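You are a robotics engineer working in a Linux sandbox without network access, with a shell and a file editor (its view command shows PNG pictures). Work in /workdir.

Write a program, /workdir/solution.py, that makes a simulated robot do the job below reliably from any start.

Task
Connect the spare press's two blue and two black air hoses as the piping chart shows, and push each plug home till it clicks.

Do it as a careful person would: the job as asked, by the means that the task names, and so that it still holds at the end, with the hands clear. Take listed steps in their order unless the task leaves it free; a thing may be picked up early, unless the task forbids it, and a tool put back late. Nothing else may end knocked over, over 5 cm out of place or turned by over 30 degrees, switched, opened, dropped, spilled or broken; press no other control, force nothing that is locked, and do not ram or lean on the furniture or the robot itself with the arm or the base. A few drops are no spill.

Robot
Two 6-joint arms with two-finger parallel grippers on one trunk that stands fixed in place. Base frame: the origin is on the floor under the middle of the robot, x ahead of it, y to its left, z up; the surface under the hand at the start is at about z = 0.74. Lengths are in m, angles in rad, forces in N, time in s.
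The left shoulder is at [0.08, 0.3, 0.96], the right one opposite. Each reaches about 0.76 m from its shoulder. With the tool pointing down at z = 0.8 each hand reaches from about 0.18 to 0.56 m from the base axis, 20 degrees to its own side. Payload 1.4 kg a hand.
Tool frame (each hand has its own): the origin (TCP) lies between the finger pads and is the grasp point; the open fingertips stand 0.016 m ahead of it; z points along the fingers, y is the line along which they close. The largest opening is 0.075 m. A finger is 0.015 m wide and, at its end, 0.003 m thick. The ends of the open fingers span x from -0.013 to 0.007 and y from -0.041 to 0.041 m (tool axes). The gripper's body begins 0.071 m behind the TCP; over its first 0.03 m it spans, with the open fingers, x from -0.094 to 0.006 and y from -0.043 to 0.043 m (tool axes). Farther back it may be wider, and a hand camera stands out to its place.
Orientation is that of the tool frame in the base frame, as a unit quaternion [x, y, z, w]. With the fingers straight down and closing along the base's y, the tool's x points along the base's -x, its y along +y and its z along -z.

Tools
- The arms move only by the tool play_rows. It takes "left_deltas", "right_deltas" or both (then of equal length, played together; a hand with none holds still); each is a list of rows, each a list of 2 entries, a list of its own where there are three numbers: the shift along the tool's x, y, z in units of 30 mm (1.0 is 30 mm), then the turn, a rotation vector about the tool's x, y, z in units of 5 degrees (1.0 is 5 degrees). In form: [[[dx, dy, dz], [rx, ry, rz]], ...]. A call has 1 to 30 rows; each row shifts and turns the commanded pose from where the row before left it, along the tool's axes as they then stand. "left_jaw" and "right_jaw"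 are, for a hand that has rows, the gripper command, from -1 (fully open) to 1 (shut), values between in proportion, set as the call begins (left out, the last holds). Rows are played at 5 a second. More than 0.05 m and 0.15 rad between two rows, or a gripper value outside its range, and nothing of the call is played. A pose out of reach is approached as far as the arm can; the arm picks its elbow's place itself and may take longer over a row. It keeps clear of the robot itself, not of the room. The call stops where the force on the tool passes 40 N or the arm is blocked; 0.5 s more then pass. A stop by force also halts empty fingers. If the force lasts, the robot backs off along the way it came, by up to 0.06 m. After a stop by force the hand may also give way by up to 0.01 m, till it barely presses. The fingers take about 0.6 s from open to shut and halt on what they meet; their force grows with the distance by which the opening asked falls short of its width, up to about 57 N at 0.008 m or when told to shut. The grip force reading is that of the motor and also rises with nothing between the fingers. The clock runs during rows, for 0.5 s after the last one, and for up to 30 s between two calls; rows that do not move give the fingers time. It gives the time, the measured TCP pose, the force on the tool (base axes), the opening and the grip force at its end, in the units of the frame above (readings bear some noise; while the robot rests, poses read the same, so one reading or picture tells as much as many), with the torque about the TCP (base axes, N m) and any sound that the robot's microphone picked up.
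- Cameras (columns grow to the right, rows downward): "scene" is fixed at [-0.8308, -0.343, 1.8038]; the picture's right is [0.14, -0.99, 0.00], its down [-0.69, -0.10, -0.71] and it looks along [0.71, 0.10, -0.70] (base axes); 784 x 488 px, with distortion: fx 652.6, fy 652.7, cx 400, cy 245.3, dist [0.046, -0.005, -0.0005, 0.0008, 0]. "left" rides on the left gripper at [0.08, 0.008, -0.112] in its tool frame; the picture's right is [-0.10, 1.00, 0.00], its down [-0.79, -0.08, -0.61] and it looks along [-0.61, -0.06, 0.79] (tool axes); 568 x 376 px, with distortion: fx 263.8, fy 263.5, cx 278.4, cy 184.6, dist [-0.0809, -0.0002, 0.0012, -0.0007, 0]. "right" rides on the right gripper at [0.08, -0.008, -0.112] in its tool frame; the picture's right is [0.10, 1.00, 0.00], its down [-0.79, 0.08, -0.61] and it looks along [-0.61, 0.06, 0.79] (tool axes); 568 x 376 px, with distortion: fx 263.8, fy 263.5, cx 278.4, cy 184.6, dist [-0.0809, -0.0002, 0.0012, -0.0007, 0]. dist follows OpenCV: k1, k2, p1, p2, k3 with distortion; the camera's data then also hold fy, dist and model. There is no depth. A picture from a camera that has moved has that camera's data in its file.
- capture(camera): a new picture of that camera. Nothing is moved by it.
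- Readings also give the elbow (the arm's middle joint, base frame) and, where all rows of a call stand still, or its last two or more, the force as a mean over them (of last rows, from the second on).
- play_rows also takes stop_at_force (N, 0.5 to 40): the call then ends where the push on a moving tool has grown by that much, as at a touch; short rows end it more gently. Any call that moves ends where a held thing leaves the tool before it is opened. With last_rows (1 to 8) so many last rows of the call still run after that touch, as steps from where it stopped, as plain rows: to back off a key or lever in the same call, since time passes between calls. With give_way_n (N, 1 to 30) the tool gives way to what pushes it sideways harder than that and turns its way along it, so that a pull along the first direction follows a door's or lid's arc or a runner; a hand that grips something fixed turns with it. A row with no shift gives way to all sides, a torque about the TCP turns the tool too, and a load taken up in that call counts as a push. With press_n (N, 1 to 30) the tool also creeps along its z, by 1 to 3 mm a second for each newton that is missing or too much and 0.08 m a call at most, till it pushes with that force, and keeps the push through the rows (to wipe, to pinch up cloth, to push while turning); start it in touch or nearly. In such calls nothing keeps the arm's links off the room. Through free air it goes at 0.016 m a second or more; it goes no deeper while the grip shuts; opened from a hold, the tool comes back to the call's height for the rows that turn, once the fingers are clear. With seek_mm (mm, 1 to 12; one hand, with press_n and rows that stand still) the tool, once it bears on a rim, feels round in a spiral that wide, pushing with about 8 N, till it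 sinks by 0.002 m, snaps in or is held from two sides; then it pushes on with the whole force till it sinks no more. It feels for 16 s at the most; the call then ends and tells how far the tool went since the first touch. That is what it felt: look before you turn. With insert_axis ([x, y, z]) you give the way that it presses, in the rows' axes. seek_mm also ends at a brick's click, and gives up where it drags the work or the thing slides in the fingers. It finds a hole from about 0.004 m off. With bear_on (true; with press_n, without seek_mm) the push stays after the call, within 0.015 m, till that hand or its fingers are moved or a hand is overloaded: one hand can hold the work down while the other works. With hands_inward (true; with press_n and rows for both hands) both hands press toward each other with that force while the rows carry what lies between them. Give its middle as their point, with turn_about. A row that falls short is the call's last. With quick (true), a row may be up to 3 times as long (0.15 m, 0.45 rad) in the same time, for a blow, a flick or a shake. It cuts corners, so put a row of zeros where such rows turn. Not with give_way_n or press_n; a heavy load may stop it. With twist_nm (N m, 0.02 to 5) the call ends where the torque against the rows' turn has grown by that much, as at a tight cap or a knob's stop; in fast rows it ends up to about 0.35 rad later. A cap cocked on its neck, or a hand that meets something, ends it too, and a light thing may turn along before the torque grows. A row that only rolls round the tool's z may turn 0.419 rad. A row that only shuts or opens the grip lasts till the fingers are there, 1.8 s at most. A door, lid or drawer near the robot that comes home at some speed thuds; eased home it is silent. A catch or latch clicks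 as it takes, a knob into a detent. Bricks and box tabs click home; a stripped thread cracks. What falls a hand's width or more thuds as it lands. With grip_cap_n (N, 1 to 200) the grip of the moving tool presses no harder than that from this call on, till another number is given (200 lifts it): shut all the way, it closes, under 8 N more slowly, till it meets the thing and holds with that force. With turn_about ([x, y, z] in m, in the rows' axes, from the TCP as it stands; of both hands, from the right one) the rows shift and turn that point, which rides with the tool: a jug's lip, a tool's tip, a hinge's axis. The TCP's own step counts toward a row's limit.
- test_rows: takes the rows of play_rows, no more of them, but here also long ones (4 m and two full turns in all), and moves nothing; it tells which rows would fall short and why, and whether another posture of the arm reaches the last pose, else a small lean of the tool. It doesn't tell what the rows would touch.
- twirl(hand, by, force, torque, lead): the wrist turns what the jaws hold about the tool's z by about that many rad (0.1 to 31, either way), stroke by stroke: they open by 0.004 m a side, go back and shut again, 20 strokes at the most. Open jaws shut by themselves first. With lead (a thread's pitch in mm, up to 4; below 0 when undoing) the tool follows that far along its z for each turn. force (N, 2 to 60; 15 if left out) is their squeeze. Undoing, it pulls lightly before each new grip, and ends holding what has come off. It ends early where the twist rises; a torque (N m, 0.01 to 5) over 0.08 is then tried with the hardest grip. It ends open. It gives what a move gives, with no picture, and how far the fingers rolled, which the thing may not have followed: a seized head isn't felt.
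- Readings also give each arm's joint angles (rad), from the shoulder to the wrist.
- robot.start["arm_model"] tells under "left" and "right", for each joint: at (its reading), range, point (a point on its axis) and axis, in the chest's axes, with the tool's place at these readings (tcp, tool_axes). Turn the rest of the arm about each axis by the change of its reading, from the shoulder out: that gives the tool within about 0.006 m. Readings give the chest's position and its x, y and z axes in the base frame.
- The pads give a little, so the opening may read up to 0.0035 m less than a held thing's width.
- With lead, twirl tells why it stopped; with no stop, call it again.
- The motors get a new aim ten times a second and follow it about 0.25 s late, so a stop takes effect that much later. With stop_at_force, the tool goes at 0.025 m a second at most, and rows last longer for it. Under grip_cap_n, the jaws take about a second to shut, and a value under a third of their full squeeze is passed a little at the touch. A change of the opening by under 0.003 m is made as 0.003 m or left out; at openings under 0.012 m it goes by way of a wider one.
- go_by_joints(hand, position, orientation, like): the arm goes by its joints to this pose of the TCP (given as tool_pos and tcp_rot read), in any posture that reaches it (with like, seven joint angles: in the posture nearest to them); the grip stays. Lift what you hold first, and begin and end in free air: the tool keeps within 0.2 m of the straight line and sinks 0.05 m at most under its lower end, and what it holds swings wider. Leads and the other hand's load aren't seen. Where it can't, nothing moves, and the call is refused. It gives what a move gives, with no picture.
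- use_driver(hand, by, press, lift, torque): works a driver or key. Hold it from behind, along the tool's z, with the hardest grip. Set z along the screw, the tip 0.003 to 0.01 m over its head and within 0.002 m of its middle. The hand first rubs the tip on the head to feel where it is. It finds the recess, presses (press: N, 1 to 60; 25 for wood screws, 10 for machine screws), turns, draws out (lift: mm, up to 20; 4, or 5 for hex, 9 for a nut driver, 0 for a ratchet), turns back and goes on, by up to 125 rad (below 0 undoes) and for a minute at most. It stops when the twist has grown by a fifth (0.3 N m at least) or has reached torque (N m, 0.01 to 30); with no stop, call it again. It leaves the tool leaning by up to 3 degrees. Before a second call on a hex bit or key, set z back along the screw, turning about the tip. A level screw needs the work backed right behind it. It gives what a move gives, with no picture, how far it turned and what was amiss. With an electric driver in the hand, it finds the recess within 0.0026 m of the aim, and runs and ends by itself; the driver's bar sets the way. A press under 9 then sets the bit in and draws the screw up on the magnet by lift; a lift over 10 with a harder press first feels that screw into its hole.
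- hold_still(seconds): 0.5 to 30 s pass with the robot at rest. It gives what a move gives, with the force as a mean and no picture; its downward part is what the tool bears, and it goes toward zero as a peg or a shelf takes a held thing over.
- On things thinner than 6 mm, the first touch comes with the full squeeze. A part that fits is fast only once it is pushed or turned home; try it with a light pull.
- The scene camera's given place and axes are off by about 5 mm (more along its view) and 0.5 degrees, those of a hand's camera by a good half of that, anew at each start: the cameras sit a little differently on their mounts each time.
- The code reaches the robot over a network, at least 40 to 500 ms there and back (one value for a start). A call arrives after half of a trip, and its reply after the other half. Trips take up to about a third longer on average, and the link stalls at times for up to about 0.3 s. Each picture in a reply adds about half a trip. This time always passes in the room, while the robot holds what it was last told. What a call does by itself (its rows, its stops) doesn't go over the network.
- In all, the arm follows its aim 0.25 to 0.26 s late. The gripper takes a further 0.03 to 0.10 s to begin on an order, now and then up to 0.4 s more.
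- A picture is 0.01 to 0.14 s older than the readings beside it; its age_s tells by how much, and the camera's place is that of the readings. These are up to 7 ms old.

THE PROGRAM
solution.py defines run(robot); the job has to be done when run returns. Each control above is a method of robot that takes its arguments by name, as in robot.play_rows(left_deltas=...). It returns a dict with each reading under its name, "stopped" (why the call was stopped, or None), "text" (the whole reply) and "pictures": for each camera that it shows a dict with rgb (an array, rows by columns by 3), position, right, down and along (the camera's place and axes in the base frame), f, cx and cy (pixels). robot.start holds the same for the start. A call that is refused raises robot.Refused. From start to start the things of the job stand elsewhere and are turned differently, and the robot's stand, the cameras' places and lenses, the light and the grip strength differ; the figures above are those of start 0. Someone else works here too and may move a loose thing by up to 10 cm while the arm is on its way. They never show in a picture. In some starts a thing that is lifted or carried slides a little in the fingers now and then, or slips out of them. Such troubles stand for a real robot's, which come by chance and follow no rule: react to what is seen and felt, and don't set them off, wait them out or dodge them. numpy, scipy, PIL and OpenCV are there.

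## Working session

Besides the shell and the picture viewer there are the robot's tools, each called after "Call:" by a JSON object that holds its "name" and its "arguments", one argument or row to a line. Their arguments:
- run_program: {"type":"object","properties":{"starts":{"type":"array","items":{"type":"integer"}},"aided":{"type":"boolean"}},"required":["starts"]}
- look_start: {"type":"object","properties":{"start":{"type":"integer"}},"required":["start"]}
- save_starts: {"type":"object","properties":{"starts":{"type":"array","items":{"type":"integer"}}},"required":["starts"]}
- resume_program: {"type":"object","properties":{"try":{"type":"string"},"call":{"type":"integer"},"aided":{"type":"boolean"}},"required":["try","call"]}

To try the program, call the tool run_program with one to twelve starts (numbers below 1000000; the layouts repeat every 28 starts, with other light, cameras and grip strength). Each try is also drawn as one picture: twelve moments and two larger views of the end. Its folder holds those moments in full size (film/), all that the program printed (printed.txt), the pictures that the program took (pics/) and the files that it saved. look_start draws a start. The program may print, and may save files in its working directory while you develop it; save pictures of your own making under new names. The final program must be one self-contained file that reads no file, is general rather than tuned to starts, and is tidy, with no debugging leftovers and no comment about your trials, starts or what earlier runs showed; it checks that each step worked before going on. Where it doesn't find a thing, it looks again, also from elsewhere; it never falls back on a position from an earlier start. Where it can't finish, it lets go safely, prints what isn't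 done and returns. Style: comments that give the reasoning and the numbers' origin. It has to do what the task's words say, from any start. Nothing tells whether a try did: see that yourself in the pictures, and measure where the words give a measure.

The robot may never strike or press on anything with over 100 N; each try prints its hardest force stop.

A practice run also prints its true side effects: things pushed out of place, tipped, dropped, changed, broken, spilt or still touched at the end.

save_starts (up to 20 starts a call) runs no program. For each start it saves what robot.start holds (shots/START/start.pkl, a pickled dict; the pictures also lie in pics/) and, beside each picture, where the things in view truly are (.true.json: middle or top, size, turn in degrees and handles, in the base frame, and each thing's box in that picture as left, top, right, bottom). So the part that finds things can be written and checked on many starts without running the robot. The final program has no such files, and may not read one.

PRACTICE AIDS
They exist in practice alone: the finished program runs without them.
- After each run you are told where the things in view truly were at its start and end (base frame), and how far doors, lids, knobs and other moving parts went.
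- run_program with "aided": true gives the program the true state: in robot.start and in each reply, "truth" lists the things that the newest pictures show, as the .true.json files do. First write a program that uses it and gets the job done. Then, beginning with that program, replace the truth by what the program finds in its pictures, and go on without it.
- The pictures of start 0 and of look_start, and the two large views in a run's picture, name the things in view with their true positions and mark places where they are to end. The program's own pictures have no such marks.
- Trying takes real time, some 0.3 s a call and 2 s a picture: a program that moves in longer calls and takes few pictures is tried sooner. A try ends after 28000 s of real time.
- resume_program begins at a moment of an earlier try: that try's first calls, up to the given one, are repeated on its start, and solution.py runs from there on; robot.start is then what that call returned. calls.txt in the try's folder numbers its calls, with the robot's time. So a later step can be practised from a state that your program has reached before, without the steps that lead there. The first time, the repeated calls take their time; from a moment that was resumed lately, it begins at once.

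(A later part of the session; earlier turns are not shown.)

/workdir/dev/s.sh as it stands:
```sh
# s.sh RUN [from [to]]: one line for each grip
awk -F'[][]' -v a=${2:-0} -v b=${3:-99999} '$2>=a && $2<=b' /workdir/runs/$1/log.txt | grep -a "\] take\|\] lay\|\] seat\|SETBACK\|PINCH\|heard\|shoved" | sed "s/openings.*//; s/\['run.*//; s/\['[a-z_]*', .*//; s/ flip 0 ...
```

```bash
cd /workdir; cat src/60_plan.py src/65_hands.py
```

```text
# ---------------------------------------------------------------- planning holds

HOME = 0.01  # how deep the nose goes into a port
SEAT_PITCHES = np.array([12, 6, 18, 24, 0]) * DEG  # the best first
HOVER = 0.06  # from so high above its grip the camera sees a plug clear of the fingers
SPREAD = 0.08  # how far apart the plugs of a hose are laid
STAGE = 0.48  # so far out from the press's middle a hose may be laid ready
PULL = 0.19  # how far a plug is drawn to bring its hose out from under the press
REGRIP = 3.0  # the cost of one more grip; a finger that has to land on another hose costs about 1.5
DRAGGING = 4.0  # carried by a plug, a loose hose drags its other end along, and there is no telling where that lands


def grip_frame(place, heading, flip, pitch, roll=0.0):
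    """The tool's frame round a lying plug, with the fingertips on the table. With flip, the hand faces its hose.

    The fingers hold well back, or their slanting edges would meet the fitting before the plug is home.
    """
    behind = 3 * MM - 0.01 * pitch if flip else 0.013 - 0.006 * max(pitch, 0)
    p = place - behind * level(np.asarray(heading))
    p[..., 2] = TABLE + FINGERTIP * np.cos(pitch) + FINGER_BACK * np.abs(np.sin(pitch))
    return frame(attitude(heading + flip * np.pi, pitch, roll), p)


def usual_hold(flip, pitch):
    """A plug's frame in tool axes after such a grip."""
    place = np.array([0, 0, LYING_Z])
    return inverse(grip_frame(place, 0.0, flip, pitch)) @ frame(np.eye(3), place)


def drag_way(start, goal):
    """Tool frames from one grip on the table to another, just high enough to pass over hoses."""
    count = int(np.linalg.norm((goal - start)[:3, 3]) / 0.02) + 2
    way = np.array([between(start, goal, share) for share in np.linspace(0, 1, count)])
    way[:, :3, 3] = np.linspace(start[:3, 3], goal[:3, 3], count) + 0.025 * UP
    return way


def run_in(bench, grip, spots):
    """Tool frames down to each spot, such that the hose trails behind, and by how much their start misses the best one."""
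    side, goals = grip.plug.side, grip.frame(spots)[..., None, :, :]
    if side:  # the other leg touches down first, and would lie crossed under this one if the hand came straight in
        slope = np.array([(0.15, side * SPREAD, 0.24), (0.14, side * SPREAD, 0.18), (0.08, side * SPREAD / 3, 0.1), (0.02, 0, 0.03)])
    else:
        slope = np.array([(-0.1, 0, 0.17), (-0.09, 0, 0.09), (-0.06, 0, 0.04), (-0.02, 0, 0.02)])
    best = shifted(goals, slope @ np.swapaxes(spots[..., :3, :3], -1, -2))
    runs = bench.arms[grip.hand].within_reach(best)
    for _ in range(4):  # a shorter run, where the hand has no room for all of it
        tight = (bench.clearance(grip.hand, runs, 0.014) < 0.012).any(-1)
        runs[..., :2, 3] += 0.5 * tight[..., None, None] * (goals - runs)[..., :2, 3]
    runs = bench.arms[grip.hand].within_reach(runs)
    return runs, np.linalg.norm((runs - best)[..., 0, :3, 3], axis=-1)


def work_zone(bench, X, limit):
    """Which points lie in front of and beside one end of the press, out to that limit along it."""
    u, v, _ = np.moveaxis(apply(inverse(bench.press), X), -1, 0)
    return (0 < u / limit) & (u / limit < 1) & (-0.3 < v) & (v < 0.04)


def port_frame(port, depth):
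    """A plug's frame in the press's, with its tip that far inside the port."""
    return frame(spin(2, np.pi / 2), mouth(port) + np.multiply.outer(np.asarray(depth) - TIP, [0, 1, 0]))


def shows_plug(shot, port, colour):
    """Whether the picture shows a plug of that colour home in the port; None if it doesn't show the place."""
    if shot.view is None:
        return None
    home, eye = port_frame(port, HOME), shot.view[:3, 3]
    collar = apply(home, patch((-15, -12.5, -10), (-2.5, 0, 2.5))) + unit((eye - home[:3, 3]) * [1, 0, 1]) * 5 * MM
    uv, whole = shot.project(collar, shot.view), shot.project(apply(home, patch((-30, -15, 0), (0,))), shot.view)
    if (not shot.shows(whole).all() or np.linalg.norm(eye - home[:3, 3]) > 0.42 or hidden_by(PRESS_BOXES, collar, eye, 2 * MM).any()
            or hidden_by(PLATFORM[None], apply(shot.pose @ inverse(shot.view), collar), shot.pose[:3, 3], 0.01).any()):
        return None
    # At an empty port neither figure passes 0.3.
    return sample(shot.maps[colour], uv).mean() > 0.3 and fit_plug(shot, colour, shot.view, home, PINCHED, (2, 1.5))[1] > 0.3


def seat_room(bench, hand, port, pitch):
    """The hand's clearance while it seats a plug; below 0 if it can't."""
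    held = usual_hold(0, pitch)
    poses = bench.press @ port_frame(port, [-0.005, 0]) @ inverse(held)
    q = bench.arms[hand].angles(poses[-1])
    if joint_room(q) < 0.06 or not bench.arms[hand].angles(shifted(poses[0], HOVER * UP))[2] > JOINT_LOW[2]:
        return -1
    aim = q + jacobian(hand, q, held[:3, 3]).T @ bench.press[:3, 1] * 22 / STIFFNESS
    return bench.clearance(hand, poses, 0.014, port).min() if joint_room(aim + [0, 0, 0.15, 0, 0, 0]) > 0.03 else -1


def seaters(bench, port):
    """The hands and pitches that can seat a plug in the port, each with a cost."""
    ways = {}
    for hand in SIDE:
        # Far from the shoulder and across its line, the wrist gives more under the push.
        offset = apply(inverse(bench.press), arm_base(hand)) - mouth(port)
        awkward = 3 * max(np.hypot(*offset[:2]) - 0.42, 0) + 0.4 * abs(offset[0] / np.hypot(*offset[:2]))
        for i, pitch in enumerate(SEAT_PITCHES):
            room = seat_room(bench, hand, port, pitch)
            if room > 0.001:
                plug = bench.press @ port_frame(port, 0)
                blind = behind_platform(plug, plug @ inverse(usual_hold(0, pitch)) @ bench.arms[hand].mount)
                ways[hand, pitch] = awkward + 0.1 * i + tightness(room) + 0.7 * blind
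    return ways


def tightness(room):
    """A cost for coming that near to a fixture. The platform's place is known to about 5 mm."""
    return np.where(room > 0.001, 1.5 * rescale(room, 0.016, 0) ** 2, np.inf)


def strain(q, slack):
    """A cost for joints that come within slack of their ends. Nearly stretched, the arm also sags and follows badly."""
    elbow = np.nan_to_num(q[..., 2])
    return np.where(elbow > 0.8, rescale(joint_room(q), slack, 0.05) + 2 * rescale(elbow, 1.2, 0.8), np.inf)


class Grip:
    """A way to take a plug."""

    def __init__(self, plug, hand, flip, pitch, roll):
        self.plug, self.hand, self.flip, self.pitch, self.roll = plug, hand, flip, pitch, roll
        self.tilt = 0.0  # added to the pitch for a plug that doesn't lie level

    def frame(self, pose, aside=0.0):
        return grip_frame(pose[..., :3, 3] + aside * pose[..., :3, 1], heading_of(pose[..., :3, 0]),
                          self.flip, self.pitch + self.tilt, self.roll)


def grips_for(bench, plug):
    """Every way to take the plug that keeps the hand clear, with its cost."""
    opening, aside = plug.faces[0] - plug.faces[1], np.mean(plug.faces)
    for hand in SIDE:
        for flip in (0, 1):
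            grips = [Grip(plug, hand, flip, pitch, roll) for pitch in (*SEAT_PITCHES, -10 * DEG)
                     for roll in (0.0, -10 * DEG, 10 * DEG)]
            poses = np.array([grip.frame(plug.pose, aside) for grip in grips])
            room = np.minimum(*(bench.clearance(hand, shifted(poses, z * UP), opening) for z in (0, HOVER)))
            for grip, pose, cost in zip(grips, poses, tightness(room) + strain(bench.arms[hand].angles(poses), 0.25)):
                camera = pose @ bench.arms[hand].mount
                if np.isfinite(cost) and not behind_platform(plug.pose, shifted(camera, (HOVER - 0.01) * UP)):
                    yield grip, (cost + np.interp(plug.crowding, (0, 0.75, 2), (0, 1.1, 9)) + 3 * abs(grip.roll) + abs(grip.pitch - SEAT_PITCHES[0])
                                 + 3 * (1 - plug.score) + 0.7 * behind_platform(plug.pose, camera) + bench.failures(grip))


class Spots:
    """Places and headings at which a plug may be laid down, each with a cost.

    anchor is the port that holds the hose's other end, and limits are those of work zones that it has to keep out of.
    """

    def __init__(self, bench, anchor=None, limits=()):
        self.bench, self.anchor, self.limits = bench, anchor, limits
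        u, v, turn = (a.ravel() for a in np.meshgrid(np.arange(-0.52, 0.53, 0.04), np.arange(-0.28, 0.17, 0.04),
                                                     np.arange(-180, 180, 15) * DEG))
        frames = bench.press @ frame(spin(2, turn + np.pi / 2), np.c_[u, v, np.full(len(u), LYING_Z - TABLE)])
        # A loose hose lands as a narrow V about the spot, within some 30 mm of where it is meant to.
        wide = 1 if anchor else 2
        around, leg = patch((-35, 0, 35), wide * np.arange(-30, 31, 15)), patch((-70, -115, -160, -205), wide * np.arange(-20, 21, 20))
        table = np.maximum(bench.ground['table'], 0.6 * (1 - bench.ground['seen']))
        filled = cv2.morphologyEx(table, cv2.MORPH_CLOSE, np.ones((9, 9)))  # as it would be without hoses
        hoses, off = np.minimum(6 * blur(rescale(filled - table, 0.15, 0.6), 8), 1), 1 - blur(filled, 4)
        cost = np.zeros(len(u))
        for points, crossing, lost in ((around, 10, 8), (leg, 3, 5)):  # the costs of finding a hose and no room there
            X = points @ np.swapaxes(frames[:, :3, :3], 1, 2) + frames[:, None, :3, 3]
            cost += (crossing * hoses[cells_of(X)] + lost * np.maximum(off[cells_of(X)], rescale(bench.room(X), 0.03, 0))).mean(1)
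            if anchor is None:  # what hangs over the table's edge stays there
                cost += lost * blur(off, 8)[cells_of(X)].max(1)
            for limit in limits:
                cost += 12 * work_zone(bench, X, limit).mean(1)
        if anchor is not None:  # its bend stays in front of that port, and the plug slides back to suit
            bend_at = apply(bench.press, mouth(anchor) - [0, LEG, 0])
            cost += 60 * (np.linalg.norm(frames[:, :3, 3] - LEG * frames[:, :3, 0] - bend_at, axis=1) - 0.025).clip(0)
        keep = np.argsort(cost)[:2500]
        self.frames, self.cost, self.u, self.v, self.turn = frames[keep], cost[keep], u[keep], v[keep], turn[keep]
        self.known = {}

    def reach(self, hand, flip, pitch, sway=0.0, point=(0, 0, 0)):
        """The cost of having the hand round that point of each spot's frame, if it is turned by up to sway."""
        if (hand, flip, pitch, sway, point) not in self.known:
            costs, places = [], self.frames[:, :3, 3] + self.frames[:, :3, :3] @ point
            for turn in {-sway, sway}:
                poses = grip_frame(places, heading_of(self.frames[:, :3, 0]) + turn, flip, pitch)
                costs.append(tightness(self.bench.clearance(hand, poses, 0.03) - 0.015)
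                             + strain(self.bench.arms[hand].angles(poses), 0.4))
            self.known[hand, flip, pitch, sway, point] = np.max(costs, axis=0)
        return self.known[hand, flip, pitch, sway, point]

    def staging(self, port):
        """The cost of each spot as the one from which a plug is taken to the port."""
        side = np.sign(PORT_U[port])
        hands = {hand for hand, _ in seaters(self.bench, port)} or set(SIDE)
        cost = self.cost + np.min([self.reach(hand, 0, SEAT_PITCHES[0], 25 * DEG) for hand in hands], axis=0)
        if self.anchor is not None:
            return cost
        cost = cost + 0.4 * np.abs(self.turn) + 3 * np.abs(self.v + 0.06) + 5 * np.abs(side * self.u - 0.36)
        return np.where((side * (self.u - PORT_U[port]) > 0.09) & (np.abs(self.turn) < 46 * DEG), cost, np.inf)

    def best(self, grip, port):
        """Where to lay a plug held so, on its way to the port: a frame, and the cost with all further grips."""
        point = (-grip.plug.back, 0 if self.anchor else -grip.plug.side * SPREAD / 2, 0)
        final, here = self.staging(port), self.reach(grip.hand, grip.flip, grip.pitch, 0, point)
        # Failing a staging spot, any spot will do from which another grip reaches one.
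        again, later = (0 if self.anchor else -WAIST, 0, 0), 2 if self.limits else np.inf  # by then, the work zones are free
        onward = [self.cost + self.reach(hand, flip, SEAT_PITCHES[0], 25 * DEG, again) + REGRIP
                  + (self.reach(hand, flip, SEAT_PITCHES[0], 0, again) + final).min(initial=later) for hand in SIDE for flip in (0, 1)]
        total, held = here + np.min([final, *onward], axis=0), self.frames @ frame(np.eye(3), point)
        if self.anchor is not None:
            span = np.linalg.norm(held[:, :3, 3] - apply(self.bench.press, mouth(self.anchor)), axis=1)
            total[span > 0.03 + 0.85 * grip.plug.slack] = np.inf
        order = np.argsort(total)[:40 if self.anchor else 200]
        total, held = total[order], held[order]
        if self.anchor is None:
            total += 15 * run_in(self.bench, grip, held)[1]
        elif grip.plug.back:
            ways = [drag_way(grip.frame(grip.plug.pose), goal) for goal in grip.frame(held)]
            total += [tightness(self.bench.clearance(grip.hand, way, 0.006).min()) for way in ways]
        return held[total.argmin()], total.min() + REGRIP


# ---------------------------------------------------------------- handling a plug

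HIGH_Z, LOW_Z = 1.03, 0.84  # at the first a hose held at its waist hangs clear of the table, at the second it trails on it
ROCKING = np.array([0, 1, 2, 3, 2, 1, 0, -1, -2, -3, -2, -1, 0]) / 3  # up and down once, in 2.6 s
FIRST_DEPTH = 1.7 * MM  # how deep the tip seems to be when it bears on the port's mouth with 4 N
LOOKS_FARTHER = 2.3 * MM  # than it is: light and blur make a held plug look thin


class Handling:
    """One hand's dealings with one plug."""

    def __init__(self, bench, grip):
        self.bench, self.grip, self.colour = bench, grip, grip.plug.colour
        self.arm = bench.use(grip.hand)
        self.marks = None  # how the held plug showed when it was taken
        self.seen = np.eye(4)  # the press as the last picture had it, relative to the running estimate
        self.blind = False  # whether the platform hides the port

    def sight(self, known, within):
        """Looks for the plug again. Returns it with its frame fitted finely, and whether it showed."""
        shot = self.bench.look(self.arm)
        close = [plug for plug in self.bench.loose if plug.colour == self.colour and plug.pose[:3, 0] @ known.pose[:3, 0] > 0.7
                 and np.linalg.norm(plug.place - known.place) < within and plug.shot is shot]
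        if not close and behind_platform(known.pose, shot.pose):
            return known, True
        plug = min(close, key=lambda plug: np.linalg.norm(plug.place - known.place), default=known)
        pose, found = fit_plug(shot, self.colour, shot.pose, plug.pose, LYING, (4, 3, 2, 1.5) if close else (9, 6, 4, 3, 2, 1.5))
        if found > 0.4:
            plug.pose = pose
        return plug, bool(close) or found > 0.4

    def touch_down(self, goal):
        """Lowers the hand in small steps till it no longer follows. Returns whether it has met something."""
< truncated lines 255-310 >
..., 0.04)], 0.012)
        if behind_platform(arm.pose @ arm.held, arm.pose @ arm.mount):
            arm.follow([shifted(arm.pose, 0.04 * UP)], 0.012)
        shot = arm.look()  # out of the hand's deep shadow
        arm.held, found = fit_plug(shot, self.colour, arm.mount, arm.held, PINCHED)
        if found < 0.35:
            raise Setback('the plug does not show in the fingers')
        # Among other hoses it may have lain higher or lower than the fingertips told. Its size in the picture
        # tells its distance only roughly, but shows a gross error.
        by_size = fit_plug(shot, self.colour, arm.mount, arm.held, UNSURE)[0]
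        farther = self.ray @ (by_size - arm.held)[:3, 3] - LOOKS_FARTHER
        if abs(farther) > (3.5 if grip.plug.crowding > 0.6 else 7) * MM:
            arm.held = shifted(arm.held, farther * self.ray)
        self.note_hold(shot)

    def pinch(self):
        """Takes the hose itself."""
        bench, arm, grip = self.bench, self.arm, self.grip
        pose, offsets = grip.plug.pose, np.arange(-16, 17)
        bench.travel(arm, shifted(grip.frame(pose), HOVER * UP), 0.026)
        for height in (0.03, 0.012):
            shot = arm.look()
            across = apply(pose, patch(range(-20, 1, 4), offsets) - 3 * MM * UP)
            shown = sample(shot.maps[self.colour], shot.project(across)).reshape(-1, len(offsets)).mean(0)
            shown = ndimage.uniform_filter1d(shown, 5)
            if shown.max() < 0.25:
                raise Setback('the hose is not where it was')
            pose = pose @ frame(np.eye(3), (0, offsets[np.argmax(shown - 0.02 * np.abs(offsets))] * MM, 0))
            arm.settle(shifted(grip.frame(pose), height * UP), 2 * MM)
        self.touch_down(grip.frame(pose))
        arm.grip(SHUT)
        arm.held = usual_hold(grip.flip, grip.pitch)
        if not self.holds:
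            raise Setback('the fingers hold no hose, or more than one')

    @property
    def holds(self):
        """Whether the fingers stand as far apart as one plug or one hose is thick, less what the pads give."""
        return 0.002 < self.arm.opening < 0.0085 if self.grip.plug.back else 0.0095 < self.arm.opening < 0.016

    @property
    def ray(self):
        """From the camera toward the held plug, in tool axes."""
        return unit((self.arm.held - self.arm.mount)[:3, 3])

    @property
    def tip(self):
        return apply(self.arm.held, (TIP, 0, 0))

    @property
    def covers_nose(self):
        """Whether the fingers would meet the fitting, which reaches 3.7 mm above the axis where they lie."""
        edge = apply(inverse(self.arm.held), FINGER[:4, [2, 1, 0]] * [1, 0, 1])
        return np.interp(3.7 * MM, edge[:, 2], edge[:, 0]) > TIP - HOME - 0.5 * MM

    def note_hold(self, shot):
        self.marks = landmarks(shot, self.colour, inverse(self.arm.held) @ self.arm.mount)

    def check_hold(self, shot):
        """Allows for it if the plug has slid in the fingers.

        What lies behind it may mimic one of its edges, so the collar and both flanks have to agree.
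        """
        arm = self.arm
        if not self.holds:
            raise Setback('the plug has slipped out')
        if not behind_platform(arm.pose @ arm.held, arm.pose @ arm.mount):
            ahead, *wider = landmarks(shot, self.colour, inverse(arm.held) @ arm.mount) - self.marks
            if abs(ahead) > 1.2 and (-np.sign(ahead) * np.array(wider) > 0.4).all():
                along = unit(np.cross(np.cross(self.ray, arm.held[:3, 0]), self.ray))
                arm.held = shifted(arm.held, along * ahead / shot.focal[1] * np.linalg.norm((arm.held - arm.mount)[:3, 3]))

    def release(self):
        arm = self.arm
        arm.relax()
        arm.grip(max(arm.opening, 0.012) + 0.011)
        arm.held = None
        arm.follow([shifted(arm.pose, z * UP) for z in (0.01, 0.025, 0.05)], 0.015, free=False)

    def lay(self, spot, high=True):
        """Lays the hose down with what is held at that frame, drawing it in so that the rest trails behind."""
        bench, arm = self.bench, self.arm
        goal, side, (runs, _) = self.grip.frame(spot), self.grip.plug.side, run_in(bench, self.grip, spot)
        bench.travel(arm, runs[0], None, HIGH_Z if high else LOW_Z, 0.03 if high and not side else 0.11, 0.03)
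        if not self.holds:
            raise Setback('the plug has slipped out')
        arm.follow([*runs[1:], shifted(goal, 0.01 * UP)], 0.015)
        self.touch_down(goal)
        self.release()

    def drag(self, spot):
        """Draws a pinched hose, whose other end is seated, to that frame on a low and straight way, or till it is taut."""
        arm = self.arm
        for pose in drag_way(arm.pose, self.grip.frame(spot)):
            arm.follow([pose], 0.012, free=False)
            if np.linalg.norm((pose - arm.pose)[:3, 3]) > 0.025:  # about 4 N
                break
        arm.relax()
        self.touch_down(shifted(arm.pose, (self.grip.frame(spot) - arm.pose)[2, 3] * UP))
        self.release()

    def draw_out(self, start, length):
        """Takes the plug to that frame, pulls it that far straight on with as much force as it takes, and lets go."""
        arm, way, force = self.arm, start[:3, 0], 4
        line = shifted(self.grip.frame(start), 0.025 * UP)
        arm.follow([between(arm.pose, line, share) for share in (0.3, 0.6, 1)], 0.015, free=False)
        last = 0
        for _ in range(40):
            stopped = arm.push(line, self.tip, force * way)
            now = way @ (apply(arm.pose, self.tip) - apply(line, self.tip))
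            if now > length or force > 23 or stopped or not self.holds:
                break
            force, last = max(force + 2 - 0.2 * (now - last) / MM, 4), now
        arm.relax()
        self.touch_down(shifted(line, now * way - 0.025 * UP))
        self.release()

    def depth(self, port, free=True, search=False):
        """The held plug's tip relative to the port's mouth, and the press's frame.

        That is the one of a new picture, or, where the platform hides too much, of the last that showed it.
        """
        bench, arm = self.bench, self.arm
        self.blind = behind_platform(bench.press @ port_frame(port, 0), arm.pose @ arm.mount)
        if search or not self.blind:
            shot = bench.look(arm, search)
            if free:  # at the port, its ring spoils the plug's outline
                self.check_hold(shot)
            if shot.view is not None:
                self.seen = inverse(bench.press) @ arm.pose @ arm.mount @ inverse(shot.view)
            elif search or behind_platform(bench.press @ port_frame('4' if PORT_U[port] > 0 else '1', 0), shot.pose):
                self.blind = True
            else:
                raise Setback('the press is not where it was')
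        press = bench.press @ self.seen
        return apply(inverse(press) @ arm.pose, self.tip) - mouth(port), press

    def line_at(self, port, press):
        """The tool's frame with the tip in the port's mouth, and the way in."""
        return press @ port_frame(port, 0) @ inverse(self.arm.held), press[:3, 1]

    def line_up(self, port, offset):
        """Brings the tip before the port by sight. Returns the tool's frame for the first touch, and the way in."""
        arm = self.arm
        for depth, within in ((-0.005, 1.5 * MM), (-0.004, 0.7 * MM), (-0.003, 0.7 * MM), (-0.003, 1 * MM)):
            tip, press = self.depth(port, depth == -0.005)
            line, way = self.line_at(port, shifted(press, press[:3, :3] @ offset))
            if np.hypot(*(tip - offset)[::2]) < within and tip[1] > -0.0065 and depth > -0.005:
                break
            if self.covers_nose or self.bench.clearance(arm.hand, line[None], 0.014, port)[0] < -5 * MM:
                raise Setback('the plug sits badly in the fingers')
            arm.settle(shifted(line, depth * way), 0.5 * MM, self.tip, 3)
        return line, way

    def feed(self, line, way):
        """Moves along the line till the plug meets something. Returns how far its tip then is beside the line.

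        A push through free air would swing the tip upward.
        """
        arm = self.arm
        for depth in np.arange(-1, 14, 2) * MM:
            goal = shifted(line, depth * way)
            arm.follow([goal], 0.012, free=False)
            miss = apply(goal, self.tip) - apply(arm.pose, self.tip)
            if way @ miss > 2.8 * MM or np.linalg.norm(np.cross(way, miss)) > 3 * MM:
                break
        return np.linalg.norm(np.cross(way, miss))

    def rocking(self, port, angle):
        """Nods up and down by that angle, as far as the hand has room."""
        arm, nods = self.arm, ROCKING * angle
        room = self.bench.clearance(arm.hand, nodded(arm.pose, self.tip, self.bench.press[:3, 1], nods), 0.014, port)
        return nods[room > min(room[0], 0) - 2 * MM]

    def press_home(self, port, snaps, height):
        """Pushes ever harder till the plug snaps in. height is that of its tip while it is straight in the bore.

        A straight plug takes 16 to 18 N, and one cocked by 4 degrees more than the press stands at its ends.
        Its tilt is not known that well, so it is rocked up and down through the straight.
        """
        arm, force, lift, slides = self.arm, 15.0, -0.8, 0
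        tip, press = self.depth(port, False)
        for angle in np.array([4.5, 4.5, 6, 7.5, 9, 9]) * DEG:
            if slides == 2 or abs(tip[0]) > 7 * MM or abs(tip[2]) > 10 * MM:
                return
            # A hand that sinks or rides up cocks the plug in the fingers, so that is countered.
            lift = np.clip(lift - 0.6 * (tip[2] - height) / MM, -4, 3)
            (line, way), start = self.line_at(port, shifted(press, height * UP)), apply(arm.pose, self.tip)
            arm.push(line, self.tip, force * way + lift * UP, self.rocking(port, angle))
            slid = way @ (apply(arm.pose, self.tip) - start) - (arm.snaps > snaps) * HOME / 2
            if slid > 5 * MM:
                self.bench.press_slid(PORT_U[port], slid)
            if arm.snaps > snaps:
                return
            before, (tip, press) = apply(press, mouth(port)), self.depth(port, False)
            moved = way @ (apply(press, mouth(port)) - before) > 4 * MM
            force, slides = force + 1.15 * (not moved), slides + moved

    def before_port(self, port, press, height):
        """The tool's frame with the tip that high above the port and 12 mm before it, or as far as there is room."""
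        gaps = np.arange(12 * MM, 4.5 * MM - height / 2, -MM)
        poses = shifted(press @ port_frame(port, -gaps) @ inverse(self.arm.held), height * UP)
        return poses[self.bench.clearance(self.arm.hand, poses, 0.014, port).clip(max=0.009).argmax()]

    def approach(self, port):
        """Brings the plug down in front of the port, looking on the way."""
        bench, arm = self.bench, self.arm
        for _ in range(3):
            bench.travel(arm, self.before_port(port, bench.press, 0.05), None, LOW_Z, 0.11, 0.025)
            _, press = self.depth(port, search=True)
            if arm.shot.view is not None and np.linalg.norm((self.before_port(port, press, 0.05) - arm.pose)[:3, 3]) < 0.025:
                break
        else:
            raise Setback('the port is not where it was')
        for height in (0.025, 0.0):
            arm.follow([self.before_port(port, press, z) for z in (height + 0.012, height)], 0.012)
            if height:
                _, press = self.depth(port)

    def try_bore(self, port, line, way, wary):
        """Pushes gently, then harder. Returns where the tip is at the first push, and whether it is in the bore."""
        arm = self.arm
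        arm.push(line, self.tip, 4 * way)
        first = self.depth(port, False)[0] - [0, 2.5 * MM * self.blind, 0]  # the joints' readings add what the arm bends
        # A tip that stops early is farther from the camera than it seemed, so it is too low, and would be cocked.
        if wary and first[1] < FIRST_DEPTH - (3 if self.blind else 1.2) * MM:
            return first, False
        arm.push(line, self.tip, 11 * way, self.rocking(port, 2.5 * DEG))
        # In the bore it gains 1.6 to 4 mm between these pushes, on the rim 0.6 mm at most.
        return first, self.depth(port, False)[0][1] - first[1] > (1.3 + 4.2 * self.blind) * MM

    def seat(self, port):
        bench, arm = self.bench, self.arm
        self.approach(port)
        snaps = arm.snaps
        for attempt, offset in enumerate(np.array([(0, 0, 0)] * 3 + [(0, 0, 2.5), (0, 0, -2.5), (2, 0, 0), (-2, 0, 0)]) * MM):
            line, way = self.line_up(port, offset)
            first, entered = None, False
            try:
                if self.feed(line, way) < 3 * MM:
                    first, entered = self.try_bore(port, line, way, attempt < 2)
                if entered:
                    self.press_home(port, snaps, np.clip(first[2], -1.5 * MM, 1.5 * MM))
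            except Setback as why:
                print(why)
                entered = True
            if arm.snaps > snaps:
                bench.plugged.add(port)
                self.release()
                return
            arm.relax()
            for _ in range(1 + entered):
                arm.follow([shifted(arm.pose, -0.007 * way)], 0.012, free=False)
            if entered:
                break  # the plug has turned in the fingers, so it is gripped anew
            if first is not None:  # where it met the port tells how far from the camera the tip really is
                ray = unit(self.tip - arm.mount[:3, 3])
                arm.held = shifted(arm.held, ray * np.clip((FIRST_DEPTH - first[1]) / (way @ arm.pose[:3, :3] @ ray), -0.01, 0.01))
                if not behind_platform(arm.pose @ arm.held, arm.pose @ arm.mount):
                    self.note_hold(arm.look())
        raise Setback(f'the plug does not go into port {port}')

    def give_up(self, anchor):
        """After a setback: lays down a plug that is still held, where it can be taken again, and lifts the hand."""
        bench, arm, grip = self.bench, self.arm, self.grip
        arm.relax()
        if arm.held is not None and self.holds and arm.pose[2, 3] > TABLE + 0.03:
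            spots = Spots(bench, anchor)
            cost = spots.cost + spots.reach(grip.hand, grip.flip, grip.pitch, 15 * DEG)
            cost = cost + 6 * np.linalg.norm(spots.frames[:, :3, 3] - grip.plug.place, axis=1)
            cost = cost + np.abs(wrap(heading_of(spots.frames[:, :3, 0]) - heading_of(grip.plug.pose[:3, 0])))
            for spot in spots.frames[np.argsort(cost)[[0, 10, 40]]]:
                try:
                    return self.lay(spot, False)
                except Setback:
                    if not self.holds:
                        break
        if arm.held is not None or arm.pose[2, 3] < TRAVEL_Z:
            self.release()
```

View /workdir/runs/059_start74/film.png

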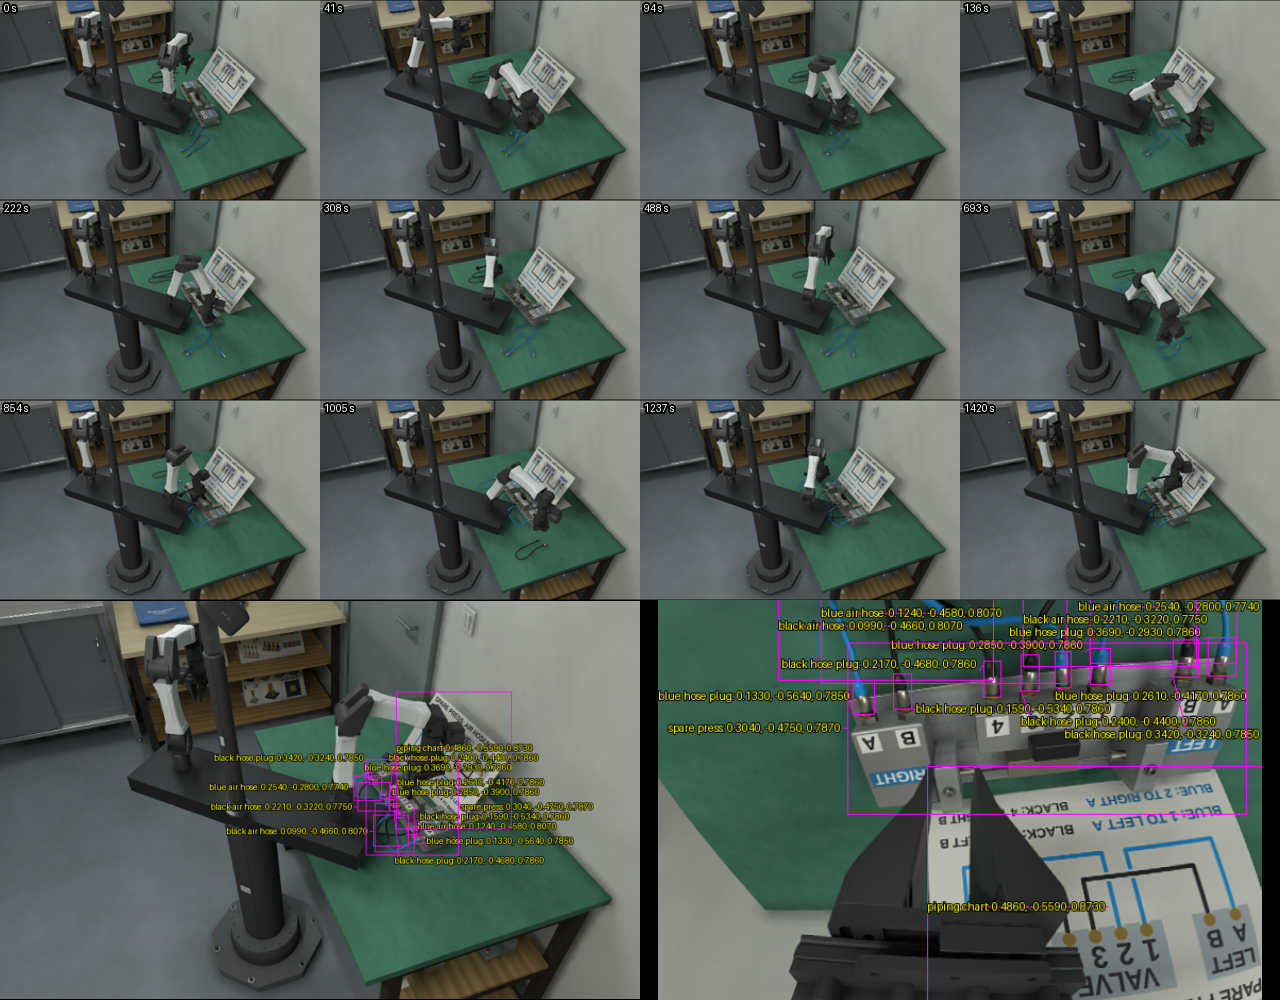

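```bash
cd /workdir; sh dev/s.sh 059_start74 | uniq -f1; ls runs/059_start74/film; ls runs/059_start74/pics | tail -12; cat dev/tops.py; cat dev/last.py; cat dev/near.py
```

```text
[31] take blue (266,-124,-144) right p18 c0.87 | lay (280,39,-90) PULL 0.19
[121] shoved RIGHT A 0.03 F 22.5811
[127] take black (-335,-62,-21) right p12 c0.14 | seat LEFT B | snap
[200] take black (-262,-155,57) right p12 c0.60 | seat 3 | snap
[257] take blue (227,-179,-159) right p12 c0.14 | PINCH 0.164 | lay (-280,-203,0) 
[301] take blue (257,-87,-153) right p6 c0.21 | PINCH 0.17 | lay (319,-209,0) 
[341] take blue (325,-19,0) right p12 c0.02 | seat RIGHT A | snap
[400] take blue (300,-155,28) right p12 c0.01 | seat 2 | snap
[469] take black (-405,-183,-17) right p12 c0.06 | PINCH 0.164 | lay (399,-243,0) 
[522] take black (316,-88,7) right p12 c0.13 | seat RIGHT B | snap
[582] take black (303,-113,-44) right p6 c0.28 | seat 4 | snap
[628] take blue (-293,-44,0) right p12 c0.24 | seat LEFT A | snap
[706] take blue (-282,-125,33) right p12 c0.06 | seat 1 | snap
00_0s.png
01_41s.png
02_94s.png
03_136s.png
04_222s.png
05_308s.png
06_488s.png
07_693s.png
08_854s.png
09_1005s.png
10_1237s.png
11_1420s.png
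811_right.json
811_right.png
813_right.json
813_right.png
815_right.json
815_right.png
817_right.json
817_right.png
824_right.json
824_right.png
827_right.json
827_right.png
import sys,os
exec(open('dev/lib.py').read())
for run in sys.argv[1:]:
    if not os.path.exists(f'runs/{run}/log.pkl'): continue
    L=log(run)
    if not L or len(L[-1]['plugged'])<8: continue
    got={};e0=L[-1]
    for e in L[::-1]:
        if len(e['plugged'])<8 or e['place'] is None: break
        P=frame(spin(2,e['place'][2]),(*e['place'][:2],TABLE))
        for t in e['truth'] or []:
            if 'air hose' in t['name'] and P is not None:
                c=apply(inverse(P),t['centre']);got.setdefault((t['name'][:3]+('R' if c[0]>0 else 'L')),'(%d,%d,%d)^%d'%(c[0]*1e3,c[1]*1e3,t['centre'][2]*1e3,t['top_z']*1e3))
    C=apply(inverse(P),[(0.16,-.43,.8),(0.16,.43,.8)]);c=C[np.abs(C[:,0]).argmin()]
    got and print(run,'corner (%d,%d)'%(c[0]*1e3,c[1]*1e3),'yaw %d'%(e0['place'][2]/DEG+90),*['%s%s'%(k,got[k]) for k in sorted(got)]) 
# last.py [c] RUN:n,n,a-b ...: montage of the pictures logged at those calls
exec(open('dev/lib.py').read())
args=sys.argv[1:];crop=args[0]=='c';args=args[crop:];ims=[];names=[]
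for arg in args:
  run,ns=arg.split(':');L=log(run);idx=[]
  for t in ns.split(','):
    if '-' in t: a,b=map(int,t.split('-'));idx+=[i for i,e in enumerate(L) if a<=e['n']<=b]
    else: idx.append(max(i for i,e in enumerate(L) if e['n']<=int(t)))
  for i in idx:
    e=L[i];sh=Shot(dict(e['pic'],rgb=cv2.imdecode(e['png'],1)),e['pose'],e['opening']);s=2 if crop else 1;im=big(sh.rgb,s)
    if e.get('held') is not None:
        P=inverse(e['held'])@e['mount'];dots(im,sh.project(plug_edges(P[:3,3],'blue').point,P),s,r=6)
    ims.append(im[160:460,420:700] if crop else im);names.append('%s [%d]'%(run[-7:],e['n']))
cv2.imwrite('/tmp/a.png',montage(ims,4 if crop else 3,1 if crop else .72,names))
# near.py RUN:nmax:u:v ... : crop of the look (before call nmax) that shows press point (u,v in cm) best
import sys;sys.path.insert(0,'/workdir/dev')
from lib import *
ims=[]
for a in sys.argv[1:]:
    run,rng,u,v=a.split(':');lo,hi=map(int,rng.split('-'));best=None
    for e in log(run):
        if not lo<=e['n']<=hi or e['place'] is None: continue
        X=apply(frame(spin(2,e['place'][2]),(*e['place'][:2],TABLE)),(float(u)/100,float(v)/100,0));sh=shot_of(e);uv=sh.project(X[None])[0]
        if not sh.shows(uv[None])[0]: continue
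        c=np.linalg.norm(X-sh.pose[:3,3])+.0006*np.linalg.norm(uv-(284,130))
        if best is None or c<best[0]: best=c,sh,uv,e['n']
    _,sh,uv,n=best;x,y=int(np.clip(uv[0]-120,0,568-240)),int(np.clip(uv[1]-90,0,376-180))
    im=big(sh.rgb[y:y+180,x:x+240],2);cv2.putText(im,'%s %d'%(run,n),(4,16),0,.5,(0,255,255));ims.append(im)
while len(ims)%2: ims.append(ims[0]*0)
cv2.imwrite('/tmp/a.png',np.vstack([np.hstack(ims[i:i+2]) for i in range(0,len(ims),2)]))
```

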